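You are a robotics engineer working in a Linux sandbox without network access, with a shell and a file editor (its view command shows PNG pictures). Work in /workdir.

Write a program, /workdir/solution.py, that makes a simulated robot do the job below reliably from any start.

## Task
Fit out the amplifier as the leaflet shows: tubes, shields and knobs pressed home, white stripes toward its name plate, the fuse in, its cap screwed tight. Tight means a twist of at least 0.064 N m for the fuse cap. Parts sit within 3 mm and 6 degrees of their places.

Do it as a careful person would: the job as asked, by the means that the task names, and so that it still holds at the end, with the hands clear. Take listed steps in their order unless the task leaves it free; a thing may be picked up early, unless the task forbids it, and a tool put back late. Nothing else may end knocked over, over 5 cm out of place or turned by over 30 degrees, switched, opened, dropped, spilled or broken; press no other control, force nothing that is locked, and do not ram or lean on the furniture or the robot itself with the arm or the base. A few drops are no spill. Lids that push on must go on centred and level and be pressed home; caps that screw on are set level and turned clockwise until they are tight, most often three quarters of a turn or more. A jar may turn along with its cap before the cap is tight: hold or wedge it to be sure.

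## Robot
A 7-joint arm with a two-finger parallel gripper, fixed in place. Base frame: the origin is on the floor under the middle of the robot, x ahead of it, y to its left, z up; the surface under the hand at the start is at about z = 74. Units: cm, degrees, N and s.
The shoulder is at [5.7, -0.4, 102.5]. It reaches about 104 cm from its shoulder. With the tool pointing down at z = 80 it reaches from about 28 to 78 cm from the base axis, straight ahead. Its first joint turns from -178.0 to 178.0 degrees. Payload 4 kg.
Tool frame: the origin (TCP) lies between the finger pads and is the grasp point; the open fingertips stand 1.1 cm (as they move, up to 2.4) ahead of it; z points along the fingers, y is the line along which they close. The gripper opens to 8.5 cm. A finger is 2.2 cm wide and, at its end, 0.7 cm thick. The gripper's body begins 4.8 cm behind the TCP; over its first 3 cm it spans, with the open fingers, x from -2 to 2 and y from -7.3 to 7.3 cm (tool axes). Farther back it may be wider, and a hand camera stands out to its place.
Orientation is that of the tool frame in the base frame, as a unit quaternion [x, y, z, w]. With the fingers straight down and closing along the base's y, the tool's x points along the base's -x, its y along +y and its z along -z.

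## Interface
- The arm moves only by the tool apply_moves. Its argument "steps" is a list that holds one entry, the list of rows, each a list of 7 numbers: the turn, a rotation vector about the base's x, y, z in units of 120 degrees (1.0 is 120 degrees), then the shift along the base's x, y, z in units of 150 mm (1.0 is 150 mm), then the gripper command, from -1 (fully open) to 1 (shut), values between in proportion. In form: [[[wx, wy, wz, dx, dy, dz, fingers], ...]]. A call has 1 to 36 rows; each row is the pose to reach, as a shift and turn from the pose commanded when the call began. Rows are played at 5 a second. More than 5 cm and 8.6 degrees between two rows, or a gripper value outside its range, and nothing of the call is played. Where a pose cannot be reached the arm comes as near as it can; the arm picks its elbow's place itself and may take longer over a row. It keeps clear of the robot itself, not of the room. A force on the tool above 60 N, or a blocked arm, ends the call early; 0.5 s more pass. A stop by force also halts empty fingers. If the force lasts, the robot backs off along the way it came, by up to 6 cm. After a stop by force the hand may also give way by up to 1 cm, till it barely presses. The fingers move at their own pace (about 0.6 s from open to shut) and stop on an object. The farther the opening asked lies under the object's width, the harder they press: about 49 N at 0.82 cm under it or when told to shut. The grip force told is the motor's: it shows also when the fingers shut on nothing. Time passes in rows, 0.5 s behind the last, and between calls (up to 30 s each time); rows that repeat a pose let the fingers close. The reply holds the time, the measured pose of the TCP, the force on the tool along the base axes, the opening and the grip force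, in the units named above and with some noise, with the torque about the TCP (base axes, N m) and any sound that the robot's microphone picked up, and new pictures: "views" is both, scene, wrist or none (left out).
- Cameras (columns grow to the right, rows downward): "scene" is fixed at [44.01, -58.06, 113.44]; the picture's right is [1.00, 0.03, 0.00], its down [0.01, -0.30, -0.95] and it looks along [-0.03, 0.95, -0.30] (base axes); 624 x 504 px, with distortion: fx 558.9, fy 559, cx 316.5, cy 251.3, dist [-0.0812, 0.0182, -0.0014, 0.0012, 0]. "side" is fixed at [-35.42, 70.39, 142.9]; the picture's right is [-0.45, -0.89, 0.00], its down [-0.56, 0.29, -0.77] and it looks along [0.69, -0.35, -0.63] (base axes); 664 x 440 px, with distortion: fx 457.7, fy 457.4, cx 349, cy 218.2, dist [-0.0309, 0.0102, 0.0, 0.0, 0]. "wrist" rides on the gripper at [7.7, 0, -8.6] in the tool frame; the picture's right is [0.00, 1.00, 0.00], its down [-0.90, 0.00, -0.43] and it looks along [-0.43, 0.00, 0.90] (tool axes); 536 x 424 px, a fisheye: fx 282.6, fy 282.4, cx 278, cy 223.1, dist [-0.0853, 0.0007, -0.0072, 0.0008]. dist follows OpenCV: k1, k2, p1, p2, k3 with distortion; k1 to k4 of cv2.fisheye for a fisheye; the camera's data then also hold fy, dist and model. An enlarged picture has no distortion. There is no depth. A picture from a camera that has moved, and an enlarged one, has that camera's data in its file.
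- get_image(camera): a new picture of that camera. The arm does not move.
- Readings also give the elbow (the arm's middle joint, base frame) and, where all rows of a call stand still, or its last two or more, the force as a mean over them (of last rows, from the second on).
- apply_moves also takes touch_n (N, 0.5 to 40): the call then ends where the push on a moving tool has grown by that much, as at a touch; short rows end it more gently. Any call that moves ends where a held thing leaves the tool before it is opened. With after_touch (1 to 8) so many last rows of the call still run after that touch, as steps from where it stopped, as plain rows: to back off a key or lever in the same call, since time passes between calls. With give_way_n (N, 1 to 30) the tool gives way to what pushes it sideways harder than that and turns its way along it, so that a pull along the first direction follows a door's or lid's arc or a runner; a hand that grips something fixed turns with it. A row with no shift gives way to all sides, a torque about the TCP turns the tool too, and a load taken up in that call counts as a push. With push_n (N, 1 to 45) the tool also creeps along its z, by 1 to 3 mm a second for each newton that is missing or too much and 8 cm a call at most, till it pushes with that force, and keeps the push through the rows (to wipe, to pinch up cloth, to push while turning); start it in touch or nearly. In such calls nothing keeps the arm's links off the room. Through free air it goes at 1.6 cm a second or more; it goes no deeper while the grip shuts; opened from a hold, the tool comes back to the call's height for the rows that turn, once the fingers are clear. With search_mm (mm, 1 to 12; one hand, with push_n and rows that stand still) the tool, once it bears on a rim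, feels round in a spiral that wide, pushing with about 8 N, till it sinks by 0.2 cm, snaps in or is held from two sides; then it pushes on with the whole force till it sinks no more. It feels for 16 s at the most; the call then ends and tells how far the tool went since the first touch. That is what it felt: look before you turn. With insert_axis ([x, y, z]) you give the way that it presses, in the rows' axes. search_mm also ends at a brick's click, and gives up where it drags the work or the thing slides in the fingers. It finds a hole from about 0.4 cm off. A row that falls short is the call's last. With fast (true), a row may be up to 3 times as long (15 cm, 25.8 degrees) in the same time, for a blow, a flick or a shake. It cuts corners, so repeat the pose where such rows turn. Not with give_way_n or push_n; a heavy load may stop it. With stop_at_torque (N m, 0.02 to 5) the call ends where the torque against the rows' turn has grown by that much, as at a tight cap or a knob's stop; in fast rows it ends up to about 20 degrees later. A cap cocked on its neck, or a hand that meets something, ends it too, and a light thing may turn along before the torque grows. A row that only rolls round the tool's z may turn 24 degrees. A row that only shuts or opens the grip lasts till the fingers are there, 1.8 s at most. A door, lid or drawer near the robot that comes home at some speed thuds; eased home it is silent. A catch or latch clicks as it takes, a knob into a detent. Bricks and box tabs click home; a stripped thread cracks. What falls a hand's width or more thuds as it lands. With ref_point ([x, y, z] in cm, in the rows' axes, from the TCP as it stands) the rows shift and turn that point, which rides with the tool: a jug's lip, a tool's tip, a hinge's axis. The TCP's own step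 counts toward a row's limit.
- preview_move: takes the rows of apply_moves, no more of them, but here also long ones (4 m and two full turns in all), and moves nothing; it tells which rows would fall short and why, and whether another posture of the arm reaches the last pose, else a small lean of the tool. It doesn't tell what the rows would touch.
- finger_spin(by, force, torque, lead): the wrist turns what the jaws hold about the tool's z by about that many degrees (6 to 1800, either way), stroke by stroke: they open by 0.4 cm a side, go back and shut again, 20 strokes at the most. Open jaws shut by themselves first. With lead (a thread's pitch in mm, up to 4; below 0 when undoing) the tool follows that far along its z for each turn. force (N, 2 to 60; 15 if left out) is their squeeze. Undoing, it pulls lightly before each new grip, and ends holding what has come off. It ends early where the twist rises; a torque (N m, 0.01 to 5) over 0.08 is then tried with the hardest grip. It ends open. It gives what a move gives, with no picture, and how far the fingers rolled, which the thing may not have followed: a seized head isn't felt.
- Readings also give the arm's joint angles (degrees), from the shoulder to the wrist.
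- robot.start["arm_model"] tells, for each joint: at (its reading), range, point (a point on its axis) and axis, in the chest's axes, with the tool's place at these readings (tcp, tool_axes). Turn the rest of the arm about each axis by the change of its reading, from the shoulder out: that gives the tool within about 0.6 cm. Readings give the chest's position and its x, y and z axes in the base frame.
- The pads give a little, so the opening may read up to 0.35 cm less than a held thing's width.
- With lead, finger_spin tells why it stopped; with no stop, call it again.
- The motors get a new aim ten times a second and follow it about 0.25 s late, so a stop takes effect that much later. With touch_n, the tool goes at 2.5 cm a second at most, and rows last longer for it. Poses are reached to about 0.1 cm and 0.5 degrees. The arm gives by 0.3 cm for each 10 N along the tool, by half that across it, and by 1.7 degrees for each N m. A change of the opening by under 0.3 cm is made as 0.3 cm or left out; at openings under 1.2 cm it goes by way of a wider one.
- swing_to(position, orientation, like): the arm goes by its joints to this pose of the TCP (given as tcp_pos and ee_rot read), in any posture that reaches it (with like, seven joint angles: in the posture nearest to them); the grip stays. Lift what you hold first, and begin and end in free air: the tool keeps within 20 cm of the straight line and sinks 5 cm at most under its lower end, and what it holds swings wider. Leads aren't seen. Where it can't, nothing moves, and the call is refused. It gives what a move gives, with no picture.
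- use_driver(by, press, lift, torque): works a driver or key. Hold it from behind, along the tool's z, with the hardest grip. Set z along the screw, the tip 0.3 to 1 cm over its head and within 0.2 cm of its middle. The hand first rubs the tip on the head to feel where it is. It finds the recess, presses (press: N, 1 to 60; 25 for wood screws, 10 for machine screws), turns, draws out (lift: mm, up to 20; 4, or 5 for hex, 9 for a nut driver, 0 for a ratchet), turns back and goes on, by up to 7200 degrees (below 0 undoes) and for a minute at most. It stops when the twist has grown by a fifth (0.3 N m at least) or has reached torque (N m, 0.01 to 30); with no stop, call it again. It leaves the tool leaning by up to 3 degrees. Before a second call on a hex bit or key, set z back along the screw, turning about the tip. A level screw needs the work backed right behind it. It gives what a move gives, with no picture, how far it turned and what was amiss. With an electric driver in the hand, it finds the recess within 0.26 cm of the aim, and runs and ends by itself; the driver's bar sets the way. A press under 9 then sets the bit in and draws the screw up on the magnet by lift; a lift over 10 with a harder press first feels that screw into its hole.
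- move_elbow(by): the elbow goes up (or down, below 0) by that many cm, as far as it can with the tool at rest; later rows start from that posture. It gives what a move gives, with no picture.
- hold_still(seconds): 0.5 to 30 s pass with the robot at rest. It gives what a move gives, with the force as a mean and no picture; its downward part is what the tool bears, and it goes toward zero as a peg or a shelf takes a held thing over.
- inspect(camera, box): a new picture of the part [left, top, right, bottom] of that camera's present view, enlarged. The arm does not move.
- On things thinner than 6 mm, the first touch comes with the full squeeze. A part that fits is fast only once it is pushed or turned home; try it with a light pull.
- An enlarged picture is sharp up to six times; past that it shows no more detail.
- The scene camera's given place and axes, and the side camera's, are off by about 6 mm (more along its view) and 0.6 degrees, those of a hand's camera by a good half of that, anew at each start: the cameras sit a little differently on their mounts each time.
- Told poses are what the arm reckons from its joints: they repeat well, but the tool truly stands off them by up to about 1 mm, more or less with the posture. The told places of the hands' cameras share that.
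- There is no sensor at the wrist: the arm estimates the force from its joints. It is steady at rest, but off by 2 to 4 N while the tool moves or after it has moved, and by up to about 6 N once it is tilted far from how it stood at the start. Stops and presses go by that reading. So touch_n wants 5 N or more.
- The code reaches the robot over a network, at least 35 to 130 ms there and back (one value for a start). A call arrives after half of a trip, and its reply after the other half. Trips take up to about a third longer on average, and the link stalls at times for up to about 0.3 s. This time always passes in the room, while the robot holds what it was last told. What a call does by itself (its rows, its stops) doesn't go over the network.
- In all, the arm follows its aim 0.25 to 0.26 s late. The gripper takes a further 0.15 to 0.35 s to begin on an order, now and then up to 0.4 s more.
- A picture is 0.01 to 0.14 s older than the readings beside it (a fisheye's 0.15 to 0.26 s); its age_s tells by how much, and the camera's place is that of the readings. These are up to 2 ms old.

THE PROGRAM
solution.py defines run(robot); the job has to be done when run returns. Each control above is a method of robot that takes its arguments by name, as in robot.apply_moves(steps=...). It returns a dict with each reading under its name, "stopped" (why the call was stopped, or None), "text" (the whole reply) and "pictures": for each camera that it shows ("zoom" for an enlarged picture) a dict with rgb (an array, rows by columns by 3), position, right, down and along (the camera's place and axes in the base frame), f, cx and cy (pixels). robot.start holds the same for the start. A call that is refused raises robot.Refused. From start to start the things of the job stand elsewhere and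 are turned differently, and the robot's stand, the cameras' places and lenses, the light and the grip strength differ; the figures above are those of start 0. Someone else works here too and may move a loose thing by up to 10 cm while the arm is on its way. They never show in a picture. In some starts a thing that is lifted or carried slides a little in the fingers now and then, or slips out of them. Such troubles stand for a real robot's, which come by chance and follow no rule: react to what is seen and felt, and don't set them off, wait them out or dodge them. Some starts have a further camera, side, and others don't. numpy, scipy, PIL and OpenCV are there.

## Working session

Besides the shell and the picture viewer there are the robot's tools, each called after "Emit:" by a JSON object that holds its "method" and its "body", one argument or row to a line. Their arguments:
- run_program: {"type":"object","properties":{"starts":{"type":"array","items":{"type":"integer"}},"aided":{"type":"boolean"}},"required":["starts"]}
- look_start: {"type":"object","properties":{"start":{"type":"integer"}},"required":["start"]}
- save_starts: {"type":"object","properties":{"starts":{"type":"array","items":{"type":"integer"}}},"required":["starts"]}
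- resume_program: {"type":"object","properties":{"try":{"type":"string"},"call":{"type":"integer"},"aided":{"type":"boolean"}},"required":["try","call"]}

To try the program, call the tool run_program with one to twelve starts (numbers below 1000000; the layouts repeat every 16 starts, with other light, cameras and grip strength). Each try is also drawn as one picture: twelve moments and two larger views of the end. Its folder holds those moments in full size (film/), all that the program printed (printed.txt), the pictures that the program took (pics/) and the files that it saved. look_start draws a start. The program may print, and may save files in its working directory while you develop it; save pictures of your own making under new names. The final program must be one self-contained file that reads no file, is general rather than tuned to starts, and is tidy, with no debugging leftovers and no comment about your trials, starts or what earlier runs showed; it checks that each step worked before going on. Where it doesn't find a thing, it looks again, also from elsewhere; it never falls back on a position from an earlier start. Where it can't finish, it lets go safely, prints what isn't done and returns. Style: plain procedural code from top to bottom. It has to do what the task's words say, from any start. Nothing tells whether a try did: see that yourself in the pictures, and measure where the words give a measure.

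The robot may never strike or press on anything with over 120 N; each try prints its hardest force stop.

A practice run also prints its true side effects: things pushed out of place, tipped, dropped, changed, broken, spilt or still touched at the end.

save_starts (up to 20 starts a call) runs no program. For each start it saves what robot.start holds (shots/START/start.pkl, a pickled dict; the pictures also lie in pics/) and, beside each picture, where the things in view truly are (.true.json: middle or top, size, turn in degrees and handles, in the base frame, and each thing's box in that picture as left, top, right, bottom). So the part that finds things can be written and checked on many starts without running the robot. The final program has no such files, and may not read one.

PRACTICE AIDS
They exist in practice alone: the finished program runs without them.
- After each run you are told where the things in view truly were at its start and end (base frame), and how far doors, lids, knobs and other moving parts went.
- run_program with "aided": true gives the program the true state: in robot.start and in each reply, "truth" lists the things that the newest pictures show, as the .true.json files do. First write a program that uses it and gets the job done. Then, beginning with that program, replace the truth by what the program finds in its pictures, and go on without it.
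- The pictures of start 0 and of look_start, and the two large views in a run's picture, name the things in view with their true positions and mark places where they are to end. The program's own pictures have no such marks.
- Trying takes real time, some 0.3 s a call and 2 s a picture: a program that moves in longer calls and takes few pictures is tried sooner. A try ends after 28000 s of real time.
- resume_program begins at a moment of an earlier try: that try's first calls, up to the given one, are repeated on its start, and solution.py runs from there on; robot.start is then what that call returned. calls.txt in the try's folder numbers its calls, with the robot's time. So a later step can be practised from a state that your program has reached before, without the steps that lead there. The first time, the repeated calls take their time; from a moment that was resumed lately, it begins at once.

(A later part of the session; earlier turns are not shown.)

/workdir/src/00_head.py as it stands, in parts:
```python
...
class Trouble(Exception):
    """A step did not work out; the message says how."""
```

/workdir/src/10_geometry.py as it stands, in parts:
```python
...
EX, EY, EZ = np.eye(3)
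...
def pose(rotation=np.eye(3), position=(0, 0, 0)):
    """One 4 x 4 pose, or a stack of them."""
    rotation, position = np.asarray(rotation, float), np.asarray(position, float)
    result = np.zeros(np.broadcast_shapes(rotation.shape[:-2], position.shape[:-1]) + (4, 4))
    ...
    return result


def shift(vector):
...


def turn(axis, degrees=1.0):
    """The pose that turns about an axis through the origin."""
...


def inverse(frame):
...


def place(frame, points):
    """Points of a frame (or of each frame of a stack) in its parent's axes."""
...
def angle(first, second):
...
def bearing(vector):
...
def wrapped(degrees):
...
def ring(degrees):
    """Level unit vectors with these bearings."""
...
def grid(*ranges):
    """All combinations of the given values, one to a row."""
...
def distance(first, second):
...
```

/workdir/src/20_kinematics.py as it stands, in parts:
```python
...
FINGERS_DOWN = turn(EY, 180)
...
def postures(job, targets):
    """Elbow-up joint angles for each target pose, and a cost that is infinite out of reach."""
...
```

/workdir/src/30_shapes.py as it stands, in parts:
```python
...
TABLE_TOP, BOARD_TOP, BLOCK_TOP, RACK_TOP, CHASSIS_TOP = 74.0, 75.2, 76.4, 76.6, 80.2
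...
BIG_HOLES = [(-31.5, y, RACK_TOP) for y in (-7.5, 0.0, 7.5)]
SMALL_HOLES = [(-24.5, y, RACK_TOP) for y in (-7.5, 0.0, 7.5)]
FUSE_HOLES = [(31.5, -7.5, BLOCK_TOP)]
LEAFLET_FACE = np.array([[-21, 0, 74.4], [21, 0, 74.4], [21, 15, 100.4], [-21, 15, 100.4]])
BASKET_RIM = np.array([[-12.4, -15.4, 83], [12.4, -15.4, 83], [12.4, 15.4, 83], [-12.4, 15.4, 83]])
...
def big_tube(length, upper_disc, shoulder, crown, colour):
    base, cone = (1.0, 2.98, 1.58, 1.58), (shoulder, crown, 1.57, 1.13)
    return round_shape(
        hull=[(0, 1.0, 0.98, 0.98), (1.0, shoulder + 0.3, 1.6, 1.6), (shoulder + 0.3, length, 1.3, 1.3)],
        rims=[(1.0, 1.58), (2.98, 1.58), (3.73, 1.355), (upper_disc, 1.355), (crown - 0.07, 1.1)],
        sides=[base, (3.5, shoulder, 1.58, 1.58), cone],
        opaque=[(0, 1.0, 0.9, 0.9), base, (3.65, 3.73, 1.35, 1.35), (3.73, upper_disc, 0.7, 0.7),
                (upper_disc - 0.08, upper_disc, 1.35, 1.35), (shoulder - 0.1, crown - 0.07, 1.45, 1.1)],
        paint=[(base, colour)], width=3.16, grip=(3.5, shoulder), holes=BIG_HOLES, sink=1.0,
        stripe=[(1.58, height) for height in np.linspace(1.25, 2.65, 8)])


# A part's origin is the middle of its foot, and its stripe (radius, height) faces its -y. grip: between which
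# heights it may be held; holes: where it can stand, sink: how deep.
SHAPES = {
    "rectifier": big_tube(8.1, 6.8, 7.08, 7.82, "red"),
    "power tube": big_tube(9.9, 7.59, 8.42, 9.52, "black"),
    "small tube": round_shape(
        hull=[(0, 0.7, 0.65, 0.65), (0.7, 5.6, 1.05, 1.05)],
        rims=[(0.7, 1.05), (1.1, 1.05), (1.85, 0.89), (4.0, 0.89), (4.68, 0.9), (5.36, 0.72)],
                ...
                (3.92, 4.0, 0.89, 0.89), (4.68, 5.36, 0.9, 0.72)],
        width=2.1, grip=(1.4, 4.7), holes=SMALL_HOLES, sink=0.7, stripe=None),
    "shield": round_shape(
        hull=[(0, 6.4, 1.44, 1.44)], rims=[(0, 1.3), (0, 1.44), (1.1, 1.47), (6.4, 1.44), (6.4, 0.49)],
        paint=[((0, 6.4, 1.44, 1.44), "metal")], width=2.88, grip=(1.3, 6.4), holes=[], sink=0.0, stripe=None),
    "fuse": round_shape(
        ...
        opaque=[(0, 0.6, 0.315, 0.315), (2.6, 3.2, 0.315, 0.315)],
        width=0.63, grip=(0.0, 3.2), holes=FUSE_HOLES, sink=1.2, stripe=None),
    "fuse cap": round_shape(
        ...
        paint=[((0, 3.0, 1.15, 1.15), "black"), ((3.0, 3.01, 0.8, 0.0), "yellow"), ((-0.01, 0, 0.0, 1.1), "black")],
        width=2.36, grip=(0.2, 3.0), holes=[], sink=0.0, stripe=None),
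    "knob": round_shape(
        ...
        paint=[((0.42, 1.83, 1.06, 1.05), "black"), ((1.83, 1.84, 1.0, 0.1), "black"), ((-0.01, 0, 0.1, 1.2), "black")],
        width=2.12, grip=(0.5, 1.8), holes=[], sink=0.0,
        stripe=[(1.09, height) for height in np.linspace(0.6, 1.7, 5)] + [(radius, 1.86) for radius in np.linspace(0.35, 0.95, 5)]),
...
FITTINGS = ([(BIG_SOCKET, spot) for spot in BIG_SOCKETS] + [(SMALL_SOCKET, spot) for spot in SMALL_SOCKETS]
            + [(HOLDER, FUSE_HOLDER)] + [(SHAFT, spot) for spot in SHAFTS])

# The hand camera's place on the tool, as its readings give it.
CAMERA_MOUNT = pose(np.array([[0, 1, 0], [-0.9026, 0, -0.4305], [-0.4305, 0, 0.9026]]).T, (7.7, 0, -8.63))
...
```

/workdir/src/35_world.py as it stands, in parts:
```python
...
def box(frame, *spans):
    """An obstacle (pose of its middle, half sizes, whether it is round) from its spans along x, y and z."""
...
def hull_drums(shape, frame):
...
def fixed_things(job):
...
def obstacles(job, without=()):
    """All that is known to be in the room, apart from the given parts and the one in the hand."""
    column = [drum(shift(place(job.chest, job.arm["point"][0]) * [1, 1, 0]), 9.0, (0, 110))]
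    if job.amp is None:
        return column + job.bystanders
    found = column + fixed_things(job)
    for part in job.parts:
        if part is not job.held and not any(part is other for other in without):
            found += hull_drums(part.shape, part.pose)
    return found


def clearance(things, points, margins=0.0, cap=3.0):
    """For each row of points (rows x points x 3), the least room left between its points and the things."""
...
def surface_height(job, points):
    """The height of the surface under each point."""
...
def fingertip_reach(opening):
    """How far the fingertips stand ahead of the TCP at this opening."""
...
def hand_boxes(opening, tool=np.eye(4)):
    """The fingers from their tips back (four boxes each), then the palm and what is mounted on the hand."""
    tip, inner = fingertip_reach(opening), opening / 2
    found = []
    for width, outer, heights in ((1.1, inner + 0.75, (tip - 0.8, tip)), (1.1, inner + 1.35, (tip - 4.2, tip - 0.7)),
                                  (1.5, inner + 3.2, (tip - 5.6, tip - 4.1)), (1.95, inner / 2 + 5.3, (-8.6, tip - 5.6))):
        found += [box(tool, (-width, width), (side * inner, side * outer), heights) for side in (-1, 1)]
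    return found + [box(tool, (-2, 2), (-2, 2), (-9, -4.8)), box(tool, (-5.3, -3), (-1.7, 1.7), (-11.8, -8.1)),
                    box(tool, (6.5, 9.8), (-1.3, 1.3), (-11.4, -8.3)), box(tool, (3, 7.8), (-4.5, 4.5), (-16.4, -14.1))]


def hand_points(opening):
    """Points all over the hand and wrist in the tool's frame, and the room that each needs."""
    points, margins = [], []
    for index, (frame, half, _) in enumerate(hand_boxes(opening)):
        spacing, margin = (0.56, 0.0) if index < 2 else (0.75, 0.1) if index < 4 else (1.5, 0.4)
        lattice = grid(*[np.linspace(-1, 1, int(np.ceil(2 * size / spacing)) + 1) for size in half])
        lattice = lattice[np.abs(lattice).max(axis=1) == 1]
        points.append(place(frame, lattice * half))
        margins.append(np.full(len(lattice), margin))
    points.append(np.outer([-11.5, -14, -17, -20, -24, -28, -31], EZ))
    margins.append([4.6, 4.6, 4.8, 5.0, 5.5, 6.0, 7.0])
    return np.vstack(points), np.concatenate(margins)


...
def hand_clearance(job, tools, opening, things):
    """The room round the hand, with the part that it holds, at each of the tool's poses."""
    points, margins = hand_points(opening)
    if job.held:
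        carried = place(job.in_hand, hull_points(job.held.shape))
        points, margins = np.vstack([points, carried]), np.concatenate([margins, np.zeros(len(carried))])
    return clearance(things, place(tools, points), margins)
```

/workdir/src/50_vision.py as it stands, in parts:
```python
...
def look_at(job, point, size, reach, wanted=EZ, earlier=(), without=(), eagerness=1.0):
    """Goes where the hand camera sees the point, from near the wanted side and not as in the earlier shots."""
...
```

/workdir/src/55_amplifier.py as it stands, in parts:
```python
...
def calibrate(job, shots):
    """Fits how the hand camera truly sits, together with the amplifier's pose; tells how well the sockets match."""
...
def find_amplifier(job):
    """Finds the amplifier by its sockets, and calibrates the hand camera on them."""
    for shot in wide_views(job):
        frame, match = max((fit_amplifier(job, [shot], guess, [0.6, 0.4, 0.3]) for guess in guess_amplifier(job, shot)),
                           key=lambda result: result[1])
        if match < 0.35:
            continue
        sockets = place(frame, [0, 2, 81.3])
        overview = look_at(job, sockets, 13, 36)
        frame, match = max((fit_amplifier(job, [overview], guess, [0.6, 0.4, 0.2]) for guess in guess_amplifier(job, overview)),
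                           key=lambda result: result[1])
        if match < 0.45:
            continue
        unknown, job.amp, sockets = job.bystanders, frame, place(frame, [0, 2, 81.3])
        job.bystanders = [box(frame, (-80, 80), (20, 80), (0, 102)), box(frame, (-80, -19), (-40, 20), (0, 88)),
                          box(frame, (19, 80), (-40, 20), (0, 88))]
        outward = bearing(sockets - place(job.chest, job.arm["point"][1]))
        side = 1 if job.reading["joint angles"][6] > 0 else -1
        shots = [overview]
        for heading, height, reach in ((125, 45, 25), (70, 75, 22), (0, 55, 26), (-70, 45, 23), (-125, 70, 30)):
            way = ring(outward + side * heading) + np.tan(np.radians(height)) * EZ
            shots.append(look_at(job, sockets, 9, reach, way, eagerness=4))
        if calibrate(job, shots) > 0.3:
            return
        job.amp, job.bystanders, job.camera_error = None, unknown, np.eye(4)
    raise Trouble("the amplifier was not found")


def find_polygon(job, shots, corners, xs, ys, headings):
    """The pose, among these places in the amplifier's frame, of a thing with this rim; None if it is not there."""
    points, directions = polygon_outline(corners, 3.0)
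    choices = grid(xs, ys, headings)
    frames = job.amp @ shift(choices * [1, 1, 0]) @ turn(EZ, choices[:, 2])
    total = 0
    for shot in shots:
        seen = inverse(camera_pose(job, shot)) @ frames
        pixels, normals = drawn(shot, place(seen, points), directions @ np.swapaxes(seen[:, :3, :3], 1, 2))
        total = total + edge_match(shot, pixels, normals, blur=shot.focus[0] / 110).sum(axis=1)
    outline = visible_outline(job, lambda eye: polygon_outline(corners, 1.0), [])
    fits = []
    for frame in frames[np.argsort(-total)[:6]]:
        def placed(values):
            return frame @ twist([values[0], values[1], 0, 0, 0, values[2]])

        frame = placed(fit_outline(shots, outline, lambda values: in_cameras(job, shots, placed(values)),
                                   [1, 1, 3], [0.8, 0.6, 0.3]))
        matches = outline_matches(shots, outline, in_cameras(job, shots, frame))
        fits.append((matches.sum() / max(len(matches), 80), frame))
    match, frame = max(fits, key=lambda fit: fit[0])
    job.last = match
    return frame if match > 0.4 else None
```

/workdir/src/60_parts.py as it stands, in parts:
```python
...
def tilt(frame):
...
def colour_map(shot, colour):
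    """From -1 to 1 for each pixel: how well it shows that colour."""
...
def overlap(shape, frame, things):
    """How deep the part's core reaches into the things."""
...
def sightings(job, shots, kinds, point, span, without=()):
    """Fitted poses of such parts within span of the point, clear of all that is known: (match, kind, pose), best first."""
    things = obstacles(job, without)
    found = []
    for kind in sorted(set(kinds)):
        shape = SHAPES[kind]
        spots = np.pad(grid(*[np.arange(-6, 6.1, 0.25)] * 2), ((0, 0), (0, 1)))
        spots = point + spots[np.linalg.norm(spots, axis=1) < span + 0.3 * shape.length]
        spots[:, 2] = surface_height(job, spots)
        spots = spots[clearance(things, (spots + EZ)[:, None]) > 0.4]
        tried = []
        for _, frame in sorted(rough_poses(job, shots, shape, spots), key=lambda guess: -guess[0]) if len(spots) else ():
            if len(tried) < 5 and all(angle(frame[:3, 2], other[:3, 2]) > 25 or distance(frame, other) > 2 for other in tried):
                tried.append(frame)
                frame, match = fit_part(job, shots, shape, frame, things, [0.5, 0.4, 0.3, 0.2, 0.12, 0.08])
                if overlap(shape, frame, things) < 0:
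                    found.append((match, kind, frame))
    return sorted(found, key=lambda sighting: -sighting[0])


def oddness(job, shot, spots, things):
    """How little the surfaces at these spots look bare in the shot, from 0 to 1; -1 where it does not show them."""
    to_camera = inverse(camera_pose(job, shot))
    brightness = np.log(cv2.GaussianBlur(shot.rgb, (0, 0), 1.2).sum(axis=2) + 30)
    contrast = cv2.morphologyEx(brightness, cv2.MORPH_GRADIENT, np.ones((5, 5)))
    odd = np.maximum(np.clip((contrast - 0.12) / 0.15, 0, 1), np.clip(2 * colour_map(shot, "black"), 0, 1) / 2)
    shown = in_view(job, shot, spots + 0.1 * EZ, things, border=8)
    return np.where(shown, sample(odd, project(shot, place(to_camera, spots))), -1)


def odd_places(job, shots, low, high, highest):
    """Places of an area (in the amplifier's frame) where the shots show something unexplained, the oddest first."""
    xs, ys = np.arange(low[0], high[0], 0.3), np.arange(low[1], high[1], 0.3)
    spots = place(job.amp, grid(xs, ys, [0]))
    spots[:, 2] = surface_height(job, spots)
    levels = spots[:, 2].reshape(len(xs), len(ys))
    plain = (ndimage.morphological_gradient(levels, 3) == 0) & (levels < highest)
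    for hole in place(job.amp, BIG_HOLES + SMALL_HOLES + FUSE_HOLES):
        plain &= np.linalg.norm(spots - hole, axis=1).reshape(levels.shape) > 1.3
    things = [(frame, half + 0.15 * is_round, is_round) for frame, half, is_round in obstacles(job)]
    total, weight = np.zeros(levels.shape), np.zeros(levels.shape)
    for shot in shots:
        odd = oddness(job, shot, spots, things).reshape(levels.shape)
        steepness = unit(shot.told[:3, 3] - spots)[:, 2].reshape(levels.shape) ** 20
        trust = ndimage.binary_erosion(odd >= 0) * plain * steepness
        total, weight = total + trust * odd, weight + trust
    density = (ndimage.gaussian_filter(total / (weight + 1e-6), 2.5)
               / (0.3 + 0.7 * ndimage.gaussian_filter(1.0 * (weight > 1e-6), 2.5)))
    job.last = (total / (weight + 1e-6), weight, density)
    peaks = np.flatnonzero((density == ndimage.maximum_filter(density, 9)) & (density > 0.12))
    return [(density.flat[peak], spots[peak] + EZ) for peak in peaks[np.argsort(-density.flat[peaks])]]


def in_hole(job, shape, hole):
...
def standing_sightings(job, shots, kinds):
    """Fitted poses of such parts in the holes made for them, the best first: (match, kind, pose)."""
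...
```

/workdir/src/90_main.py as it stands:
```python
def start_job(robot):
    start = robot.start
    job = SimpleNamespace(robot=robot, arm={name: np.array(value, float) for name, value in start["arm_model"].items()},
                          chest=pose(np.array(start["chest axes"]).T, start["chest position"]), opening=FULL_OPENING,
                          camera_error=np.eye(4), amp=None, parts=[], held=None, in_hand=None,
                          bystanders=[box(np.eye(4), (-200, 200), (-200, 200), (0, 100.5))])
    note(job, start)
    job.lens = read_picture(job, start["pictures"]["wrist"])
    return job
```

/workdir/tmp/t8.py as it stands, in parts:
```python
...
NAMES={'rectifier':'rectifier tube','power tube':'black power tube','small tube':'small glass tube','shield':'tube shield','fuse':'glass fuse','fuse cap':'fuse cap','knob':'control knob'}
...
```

View /workdir/tmp/a.png

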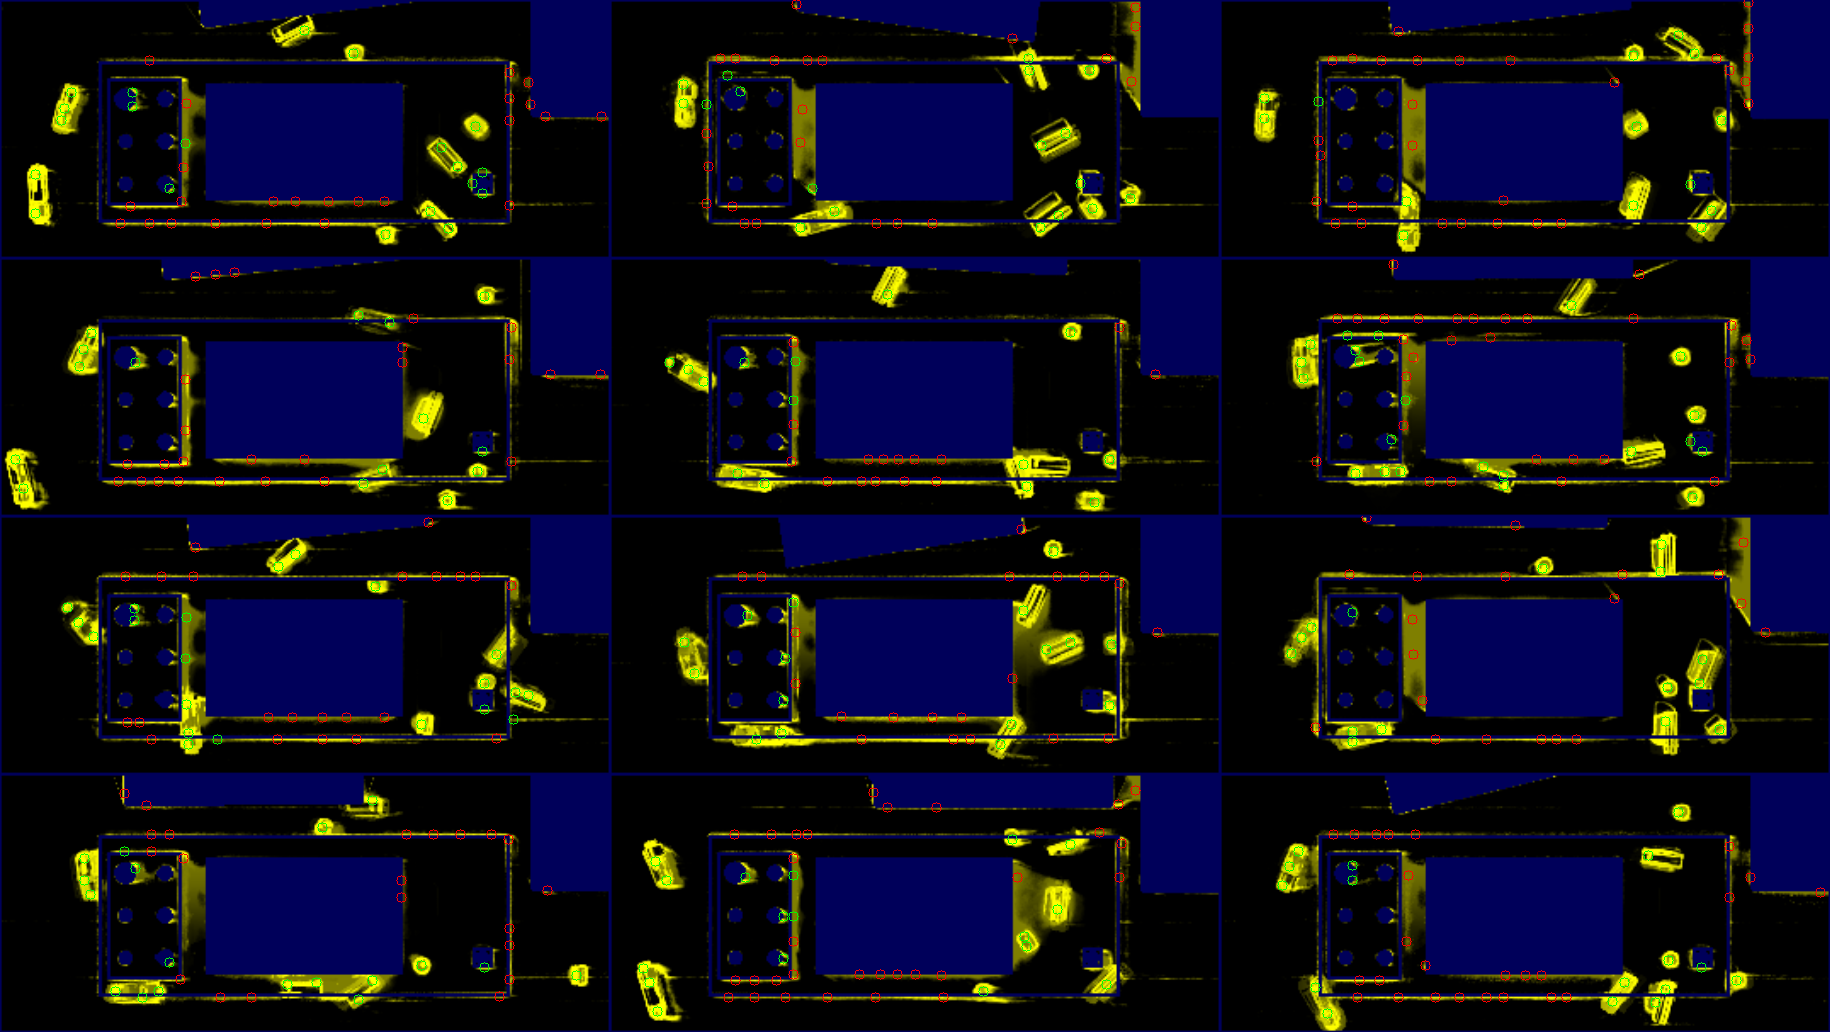

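```bash
cd /workdir
python3 - <<'EOF'
p='/workdir/src/60_parts.py'; s=open(p).read()
s=s.replace('np.clip(2 * colour_map(shot, "black"), 0, 1) / 2)','np.clip(colour_map(shot, "black"), 0, 1) / 4)')
s=s.replace("    job.last = (total / (weight + 1e-6), weight, density)\n","")
s=s.replace('''    return sorted(found, key=lambda sighting: -sighting[0])


def oddness''','''    return sorted(found, key=lambda sighting: (0.2 - sighting[0]) * SHAPES[sighting[1]].length ** 0.6)


def oddness''')
s+='''def missing_kinds(job):
    """The kinds of parts that the job needs and whose places are not known."""
    missing = [kind for kind, _ in STEPS]
    for part in job.parts:
        missing.remove(part.kind)
    return missing


def accept(job, found):
    """Takes the clear sightings of missing parts into the list of parts."""
    for match, kind, frame in found:
        shape = SHAPES[kind]
        others = [thing for part in job.parts for thing in hull_drums(part.shape, part.pose)]
        if match > SURE_MATCH and kind in missing_kinds(job) and overlap(shape, frame, others) < 0:
            job.parts.append(SimpleNamespace(kind=kind, shape=shape, pose=frame, fitted=False, stripe_seen=False))
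            log(job, "found", kind, round(match, 2), where(job, job.parts[-1]))


def survey(job, low, high):
    """Pictures from above of an area of the amplifier's frame, lane by lane."""
    xs, ys = (np.linspace(start, end, 2 * int(np.ceil((end - start) / 23)) + 1)[1::2] for start, end in zip(low, high))
    return [look_at(job, place(job.amp, [x, y, 76]), 16, 37, eagerness=2)
            for lane, y in enumerate(ys) for x in xs[::-1 if lane % 2 else 1]]


def identify_parts(job, shots, low, high, highest):
    """Finds missing parts in an area that the shots show: in their holes, then by close looks at all that is odd."""
    accept(job, standing_sightings(job, shots, missing_kinds(job)))
    visited = []
    for least in (0.55, 0.4, 0.25):
        places = [spot for density, spot in odd_places(job, shots, low, high, highest) if density > least][:20]
        while places and missing_kinds(job):
            spot = places.pop(int(np.argmin(np.linalg.norm(places - job.aim[:3, 3], axis=1))) if least > 0.5 else 0)
            known = [thing for part in job.parts for thing in hull_drums(part.shape, part.pose)]
            if clearance(known, spot[None, None])[0] < 0.9 or any(np.linalg.norm(spot - other) < 1.5 for other in visited):
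                continue
            visited.append(spot)
            close = [look_at(job, spot, 7.5, 25)]
            close.append(look_at(job, spot, 7.5, 25, earlier=close))
            accept(job, sightings(job, close, missing_kinds(job), spot, 1.6))
        if not missing_kinds(job):
            break


def take_stock(job):
    """Surveys the table: the leaflet and the basket, which the hand has to keep clear of, and all the parts."""
    shots = survey(job, *WORK_AREA)
    amp = job.amp
    back = [look_at(job, place(amp, [x, 28, 86]), 24, 42, amp[:3, :3] @ [0, -0.6, 1]) for x in (-8, 14)]
    leaflet = find_polygon(job, back + shots[-4:-1], LEAFLET_FACE, np.arange(-30, 30), np.arange(15, 34, 0.7), np.arange(-24, 25, 2))
    side = [look_at(job, place(amp, [52, 18, 80]), 24, 42)]
    basket = find_polygon(job, side + shots[4:7], BASKET_RIM, np.arange(44, 66, 0.8), np.arange(5, 32, 0.8), np.arange(-90, 90, 3))
    job.bystanders = [box(amp, (-120, -58), (-12, 80), (0, 115))]
    job.bystanders += [box(amp, (-40, 40), (20, 80), (0, 101))] if leaflet is None else [
        box(leaflet @ shift(LEAFLET_FACE[0] * EZ) @ turn(EX, -30), (-21, 21), (0, 9), (-0.3, 30.1))]
    job.bystanders += [box(amp, (38, 80), (2, 60), (0, 86))] if basket is None else [
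        box(basket, (-12.6, 12.6), (-15.6, 15.6), (0, 83)), box(basket, (-10, 10), (-12, 12), (0, 86))]
    job.unexplored = [box(amp, (-80, 80), (-40, 40), (0, 82))]
    identify_parts(job, shots, *WORK_AREA, highest=78)
    job.unexplored = []


'''
open(p,'w').write(s)
p='/workdir/src/55_amplifier.py'; s=open(p).read()
s=s.replace("    job.last = match\n","")
s=s.replace('''        unknown, job.amp, sockets = job.bystanders, frame, place(frame, [0, 2, 81.3])
        job.bystanders = [box''','''        unknown, job.amp, sockets = job.unexplored, frame, place(frame, [0, 2, 81.3])
        job.unexplored = [box''').replace("job.amp, job.bystanders, job.camera_error = None","job.amp, job.unexplored, job.camera_error = None").replace("calibrate(job, shots) > 0.3","calibrate(job, shots) > 0.45")
open(p,'w').write(s)
p='/workdir/src/35_world.py'; s=open(p).read()
s=s.replace('''    if job.amp is None:
        return column + job.bystanders
    found = column + fixed_things(job)
''','''    found = column if job.amp is None else column + fixed_things(job)
''')
s=s.replace('''    return clearance(things, place(tools, points), margins)''','''    return clearance(things + job.unexplored, place(tools, points), margins)''')
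s=s.replace("(0.75, 0.1) if index < 4 else (1.5, 0.4)","(0.85, 0.1) if index < 4 else (1.5, 0.35) if index < 9 else (1.7, 0.7)")
s=s.replace("box(tool, (6.5, 9.8), (-1.3, 1.3), (-11.4, -8.3))","box(tool, (6.5, 9.8), (-1.3, 1.3), (-14.1, -8.3))")
open(p,'w').write(s)
p='/workdir/src/90_main.py'; s=open(p).read()
s=s.replace("bystanders=[box(np.eye(4)","bystanders=[], refused=[], unexplored=[box(np.eye(4)")
open(p,'w').write(s)
p='/workdir/src/30_shapes.py'; s=open(p).read()
s=s.replace('''# The hand camera's place''','''# The leaflet's steps: the kind of part and the fitting that it goes to.
STEPS = ([("rectifier", FITTINGS[0])] + [("power tube", fitting) for fitting in FITTINGS[1:3]]
         + [(kind, fitting) for kind in ("small tube", "shield") for fitting in FITTINGS[3:6]]
         + [("fuse", FITTINGS[6]), ("fuse cap", FITTINGS[6])] + [("knob", fitting) for fitting in FITTINGS[7:]])
WORK_AREA = ((-53.5, -20.5), (54.0, 25.0))
SURE_MATCH = 0.33

# The hand camera's place''')
s=s.replace("width=3.16, grip=(3.5, shoulder), holes=BIG_HOLES, sink=1.0,","width=3.16, grip=(1.0, shoulder), holes=BIG_HOLES, sink=1.0, seat=80.4,")
s=s.replace("holes=SMALL_HOLES, sink=0.7,","holes=SMALL_HOLES, sink=0.7, seat=80.4,")
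s=s.replace("grip=(1.3, 6.4), holes=[], sink=0.0,","grip=(1.3, 6.4), holes=[], sink=0.0, seat=80.2,")
s=s.replace("holes=FUSE_HOLES, sink=1.2,","holes=FUSE_HOLES, sink=1.2, seat=80.4,")
s=s.replace("grip=(0.2, 3.0), holes=[], sink=0.0,","grip=(0.2, 3.0), holes=[], sink=0.0, seat=81.0,")
s=s.replace("grip=(0.5, 1.8), holes=[], sink=0.0,","grip=(0.5, 1.8), holes=[], sink=0.0, seat=80.5,")
s=s.replace("holes: where it can stand, sink: how deep.","holes: where it can stand, sink: how deep; seat: its foot's height when it is home.")
open(p,'w').write(s)
EOF
cat > src/70_planning.py <<'EOF'
# ---------------------------------------------------------------- choosing grasps

ROLLS = np.arange(0, 360, 15)


def grasp_kinds(shape, pitches):
    """Sound ways to hold the part between the pads: the tool's poses in the part's frame, and what each costs.

    A pitch is the angle between the hand and the part's axis; 0 takes it from above.
    """
    low, high = shape.grip
    heights = np.linspace(low + 0.2, high - 0.1, 7)
    choices = grid(pitches, heights, [0.3, 0.55, 0.85, 1.2], [0, 180])
    tools = (shift(choices[:, 1:2] * EZ) @ turn(EY, choices[:, 0]) @ FINGERS_DOWN @ turn(EZ, choices[:, 3])
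             @ shift((choices[:, 2:3] - fingertip_reach(shape.width)) * EZ))
    line = np.outer(np.linspace(low, high, 60), EZ)
    x, _, z = np.moveaxis(place(inverse(tools), line) - fingertip_reach(shape.width) * EZ, -1, 0)
    contact = ((np.abs(x) < 1.05) & (z < -0.05) & (z > -3.7)).mean(axis=1) * (high - low)
    points, margins = hand_points(shape.width)
    room = clearance(hull_drums(shape, np.eye(4)), place(tools, points), margins - 0.1 * (margins == 0.1))
    cost = 2 / (contact + 0.01) + 0.3 / choices[:, 2] * np.sin(np.radians(choices[:, 0])) ** 2
    sound = (room > -0.07) & (contact > 0.65)
    return tools[sound], cost[sound]


def pose_costs(job, tools, widths, things):
    """What it costs to have the hand at each of these poses with these openings; infinite where it can't be."""
    flat = tools.reshape(-1, 4, 4)
    cost, room = np.full(len(flat), np.inf), np.zeros(len(flat))
    open_ones = np.flatnonzero(flat[:, 2, 2] < -0.4)
    for tool in job.refused:
        open_ones = open_ones[(distance(flat[open_ones], tool) > 8) | (np.sum(flat[open_ones, :3, :3] * tool[:3, :3], axis=(1, 2)) < 2.85)]
    corners = np.vstack([place(frame, grid(*[[-1, 1]] * 3) * half) for frame, half, _ in hand_boxes(widths[0])[:2]])
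    points, margins = hand_points(widths[1])
    for points, margins in ((corners, 0.0), (np.vstack([corners, points]), np.append(np.zeros(len(corners)), margins))):
        room[open_ones] = clearance(things, place(flat[open_ones], points), margins, cap=1.2)
        open_ones = open_ones[room[open_ones] > 0.14]
    if len(open_ones):
        reachable = flat[open_ones]
        strain = np.maximum(postures(job, reachable)[1], postures(job, shift(3.5 * EZ) @ reachable @ shift(-2 * EZ))[1])
        cost[open_ones] = strain + 0.5 / room[open_ones] + (angle(reachable[:, :3, 2], -EZ) / 50) ** 2
    return cost.reshape(tools.shape[:-2])


def best_move(job, part, pitches, goals, spin_cost=0.0, pitch_cost=0.0):
    """The cheapest way to bring the part to one of the goals (cost, pose), which it may reach spun about its axis.

    Returns the grasp in the part's frame, the fingers' opening round it and the goal as it is reached, or None.
    """
    shape = part.shape
    things = obstacles(job, [part])
    kinds, kind_cost = grasp_kinds(shape, pitches)
    kind_cost = kind_cost + pitch_cost * angle(kinds[:, :3, 2], -EZ)
    grasps = turn(EZ, ROLLS)[None] @ kinds[:, None]
    spins = (ROLLS[None] - ROLLS[:, None]) % 360
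    best = (np.inf, None)
    for play_cost, opening in ((0, shape.width + 1.1), (1.5, shape.width + 0.55)):
        if best[0] < play_cost + 6:
            break
        taking = pose_costs(job, part.pose @ grasps, (shape.width, opening), things) + kind_cost[:, None] + play_cost
        chosen = []
        for index in np.argsort(taking.min(axis=1))[:np.isfinite(taking.min(axis=1)).sum()]:
            if sum(np.allclose(kinds[index, :3, :3], kinds[other, :3, :3]) for other in chosen) < 3:
                chosen.append(index)
        for goal_cost, goal in goals if chosen else ():
            leaving = pose_costs(job, goal @ grasps[chosen], (shape.width, opening), things)
            total = goal_cost + taking[chosen][:, :, None] + leaving[:, None] + spin_cost(spins)
            kind, first, last = np.unravel_index(np.argmin(total), total.shape)
            if total.min() < best[0]:
                best = (total.min(), (grasps[chosen[kind], first], opening, goal @ turn(EZ, spins[first, last])))
    job.last = best[0]
    return best[1]


def free_spots(job, part, room):
    """Up to three level spots on the board with this much room round them, handy for the arm: (cost, spot)."""
    spots = place(job.amp, grid(np.arange(-35, 36), np.arange(-13, 14), [0]))
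    spots[:, 2] = surface_height(job, spots)
    around = spots[:, None] + room * ring(np.arange(0, 360, 30))
    level = np.all(surface_height(job, around) == spots[:, 2:], axis=1) & (spots[:, 2] < CHASSIS_TOP)
    holes = place(job.amp, BIG_HOLES + SMALL_HOLES + FUSE_HOLES)
    spots = spots[level & (np.linalg.norm(spots[:, None] - holes, axis=2).min(axis=1) > room + 1)]
    others = [thing for thing in obstacles(job, [part]) if thing[0][2, 3] + thing[1][2] > BOARD_TOP + 0.1 and thing[1][1] != 11]
    free = clearance(others, (spots + EZ)[:, None], cap=room + 6) - room
    reach = np.linalg.norm((spots - place(job.chest, job.arm["point"][1]))[:, :2], axis=1)
    cost = 6 / np.maximum(free, 0.1) + (np.abs(reach - 48) / 12) ** 2 + np.linalg.norm(spots - part.pose[:3, 3], axis=1) / 50
    found = []
    for index in np.argsort(cost):
        if free[index] > 0.8 and len(found) < 3 and all(np.linalg.norm(spots[index] - spot) > 6 for _, spot in found):
            found.append((cost[index], spots[index]))
    return found


def stands(job, part):
    """Upright poses to set the part down in: free holes for a part on pins, else free spots (cost, pose)."""
    if not part.shape.holes:
        return [(cost, shift(spot)) for cost, spot in free_spots(job, part, part.shape.radius + 0.5)]
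    others = [other.pose for other in job.parts if other is not part]
    frames = [in_hole(job, part.shape, hole) for hole in part.shape.holes]
    return [(np.hypot(*frame[:2, 3]) / 6, frame) for frame in frames if all(distance(frame, other) > 2.5 for other in others)]


def beds(job, part):
    """Lying poses on free spots, with the part's head to the robot's side (cost, pose)."""
    shape = part.shape
    shoulder = place(job.chest, job.arm["point"][1])
    return [(cost + abs(swerve) / 90, shift(spot + shape.radius * EZ) @ turn(EZ, bearing(shoulder - spot) + swerve)
             @ turn(EY, 90) @ shift(-shape.length / 2 * EZ))
            for cost, spot in free_spots(job, part, max(shape.length / 2, shape.radius) + 0.3) for swerve in (-80, -40, 40, 80)]


def plan_move(job, part, home):
    """The next move for the part: home if it stands upright, else onto its foot, else to lie where it can be stood up.

    Returns the grasp, the fingers' opening, the goal and whether that is its home.
    """
    def any_spin(spins):
        return 0 * spins

    def stripe_in_line(spins):
        return np.where(spins == 0, 0, np.inf)

    def stripe_to_front(spins):
        return np.abs(wrapped(spins)) / 120

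    shape, slant = part.shape, tilt(part.pose)
    if slant < 8 and (part.stripe_seen or not shape.stripe):
        pitches = [0] if part.kind == "fuse cap" else [0, 8, 16]
        move = best_move(job, part, pitches, [(0, home)], stripe_in_line if shape.stripe else any_spin, pitch_cost=0.25)
        if move:
            return *move, True
    if slant < 130:
        pitches = [0, 15, 30] if slant < 8 else [0, 15, 30, 45] if slant < 60 else [35, 45, 55, 63]
        goals = [(cost, goal) for cost, goal in stands(job, part) if slant > 8 or distance(goal, part.pose) > 3]
        move = best_move(job, part, pitches, goals, stripe_to_front if shape.stripe and shape.holes else any_spin)
        if move:
            return *move, False
    move = best_move(job, part, [45, 60, 75, 90, 105, 117, 125, 135, 145], beds(job, part), any_spin)
    if move:
        return *move, False
    raise Trouble(f"no way to take the {part.kind}")


EOF
cat > dev/common.py <<'EOF'
import pickle, time


def keep(name, job, shots, **more):
    slim = [SimpleNamespace(rgb=s.rgb.astype(np.uint8), told=s.told, opening=s.opening, focus=s.focus, centre=s.centre, fisheye=s.fisheye) for s in shots]
    pickle.dump(dict(shots=slim, amp=job.amp, camera_error=job.camera_error, arm=job.arm, chest=job.chest, bystanders=job.bystanders,
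                     parts=[{k: v for k, v in vars(p).items() if k != "shape"} for p in job.parts], **more), open(name, "wb"))


def log(job, *words):
    with open("log.txt", "a") as file:
        print(f"{job.reading.get('t', 0):6.1f} c{time.process_time():.0f}", *words, file=file)


def where(job, part):
    frame = inverse(job.amp) @ part.pose
    return f"foot {np.round(frame[:3, 3], 2).tolist()} tilt {tilt(frame):.1f} az {bearing(frame[:3, 2]):.0f} spin {bearing(frame[:3, 0]):.1f}"


EOF
cat > dev/stock.py <<'EOF'
def run(robot):
    job = start_job(robot)
    find_amplifier(job)
    log(job, "amp", job.amp[:3, 3].round(2))
    take_stock(job)
    keep("stock.pkl", job, [])
    print("missing", missing_kinds(job), "cpu", round(time.process_time()))
EOF
./build.sh dev/common.py dev/stock.py; python3 tmp/t1.py | cut -c1-90
```

```text
0 [([41.0, 31.8, -0.3], -45, np.float64(0.92)), ([41.2, 31.8, -0.1], -48, np.float64(0.63)
1 [([29.6, 42.7, 0.3], -45, np.float64(0.94)), ([29.6, 42.7, 0.3], -45, np.float64(0.94)),
2 [([30.0, 43.1, -0.1], -45, np.float64(0.91)), ([30.0, 43.1, -0.1], -45, np.float64(0.91)
3 [([30.3, 43.0, 0.3], -45, np.float64(0.79)), ([30.3, 43.0, 0.3], -45, np.float64(0.79)),
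4 [([30.2, 42.8, -0.4], -45, np.float64(0.94)), ([30.2, 42.8, -0.4], -45, np.float64(0.94)
5 [([51.3, 8.8, 0.1], -90, np.float64(0.86)), ([51.3, 8.8, 0.1], -90, np.float64(0.86)), (
6 [([41.0, -1.6, -0.6], -90, np.float64(0.95)), ([41.0, -1.6, -0.6], -90, np.float64(0.95)
7 [([31.8, -40.8, 0.2], -135, np.float64(0.9)), ([31.8, -40.8, 0.2], -135, np.float64(0.9)
8 [([30.0, 42.6, 0.1], -45, np.float64(0.68)), ([30.0, 42.6, 0.1], -44, np.float64(0.68)),
9 [([46.6, -1.1, -0.4], -90, np.float64(0.6)), ([46.4, -1.0, -0.0], -89, np.float64(0.7)),
10 [([40.3, 39.5, 0.0], -45, np.float64(0.95)), ([40.3, 39.5, 0.0], -45, np.float64(0.95))
11 [([45.9, 4.4, -0.1], -90, np.float64(0.6)), ([46.2, 4.8, 0.1], -93, np.float64(0.48)), 
12 [([46.0, 8.6, 0.2], -90, np.float64(0.66)), ([46.4, 8.9, -0.1], -86, np.float64(0.54)),
13 [([40.9, 39.3, -0.4], -45, np.float64(0.79)), ([40.9, 39.3, -0.5], -45, np.float64(0.79
14 [([36.8, 42.9, -0.2], -45, np.float64(0.79)), ([37.2, 43.0, -0.2], -49, np.float64(0.55
15 [([30.4, 42.8, -0.0], -45, np.float64(0.88)), ([30.4, 42.8, 0.0], -45, np.float64(0.88)
```

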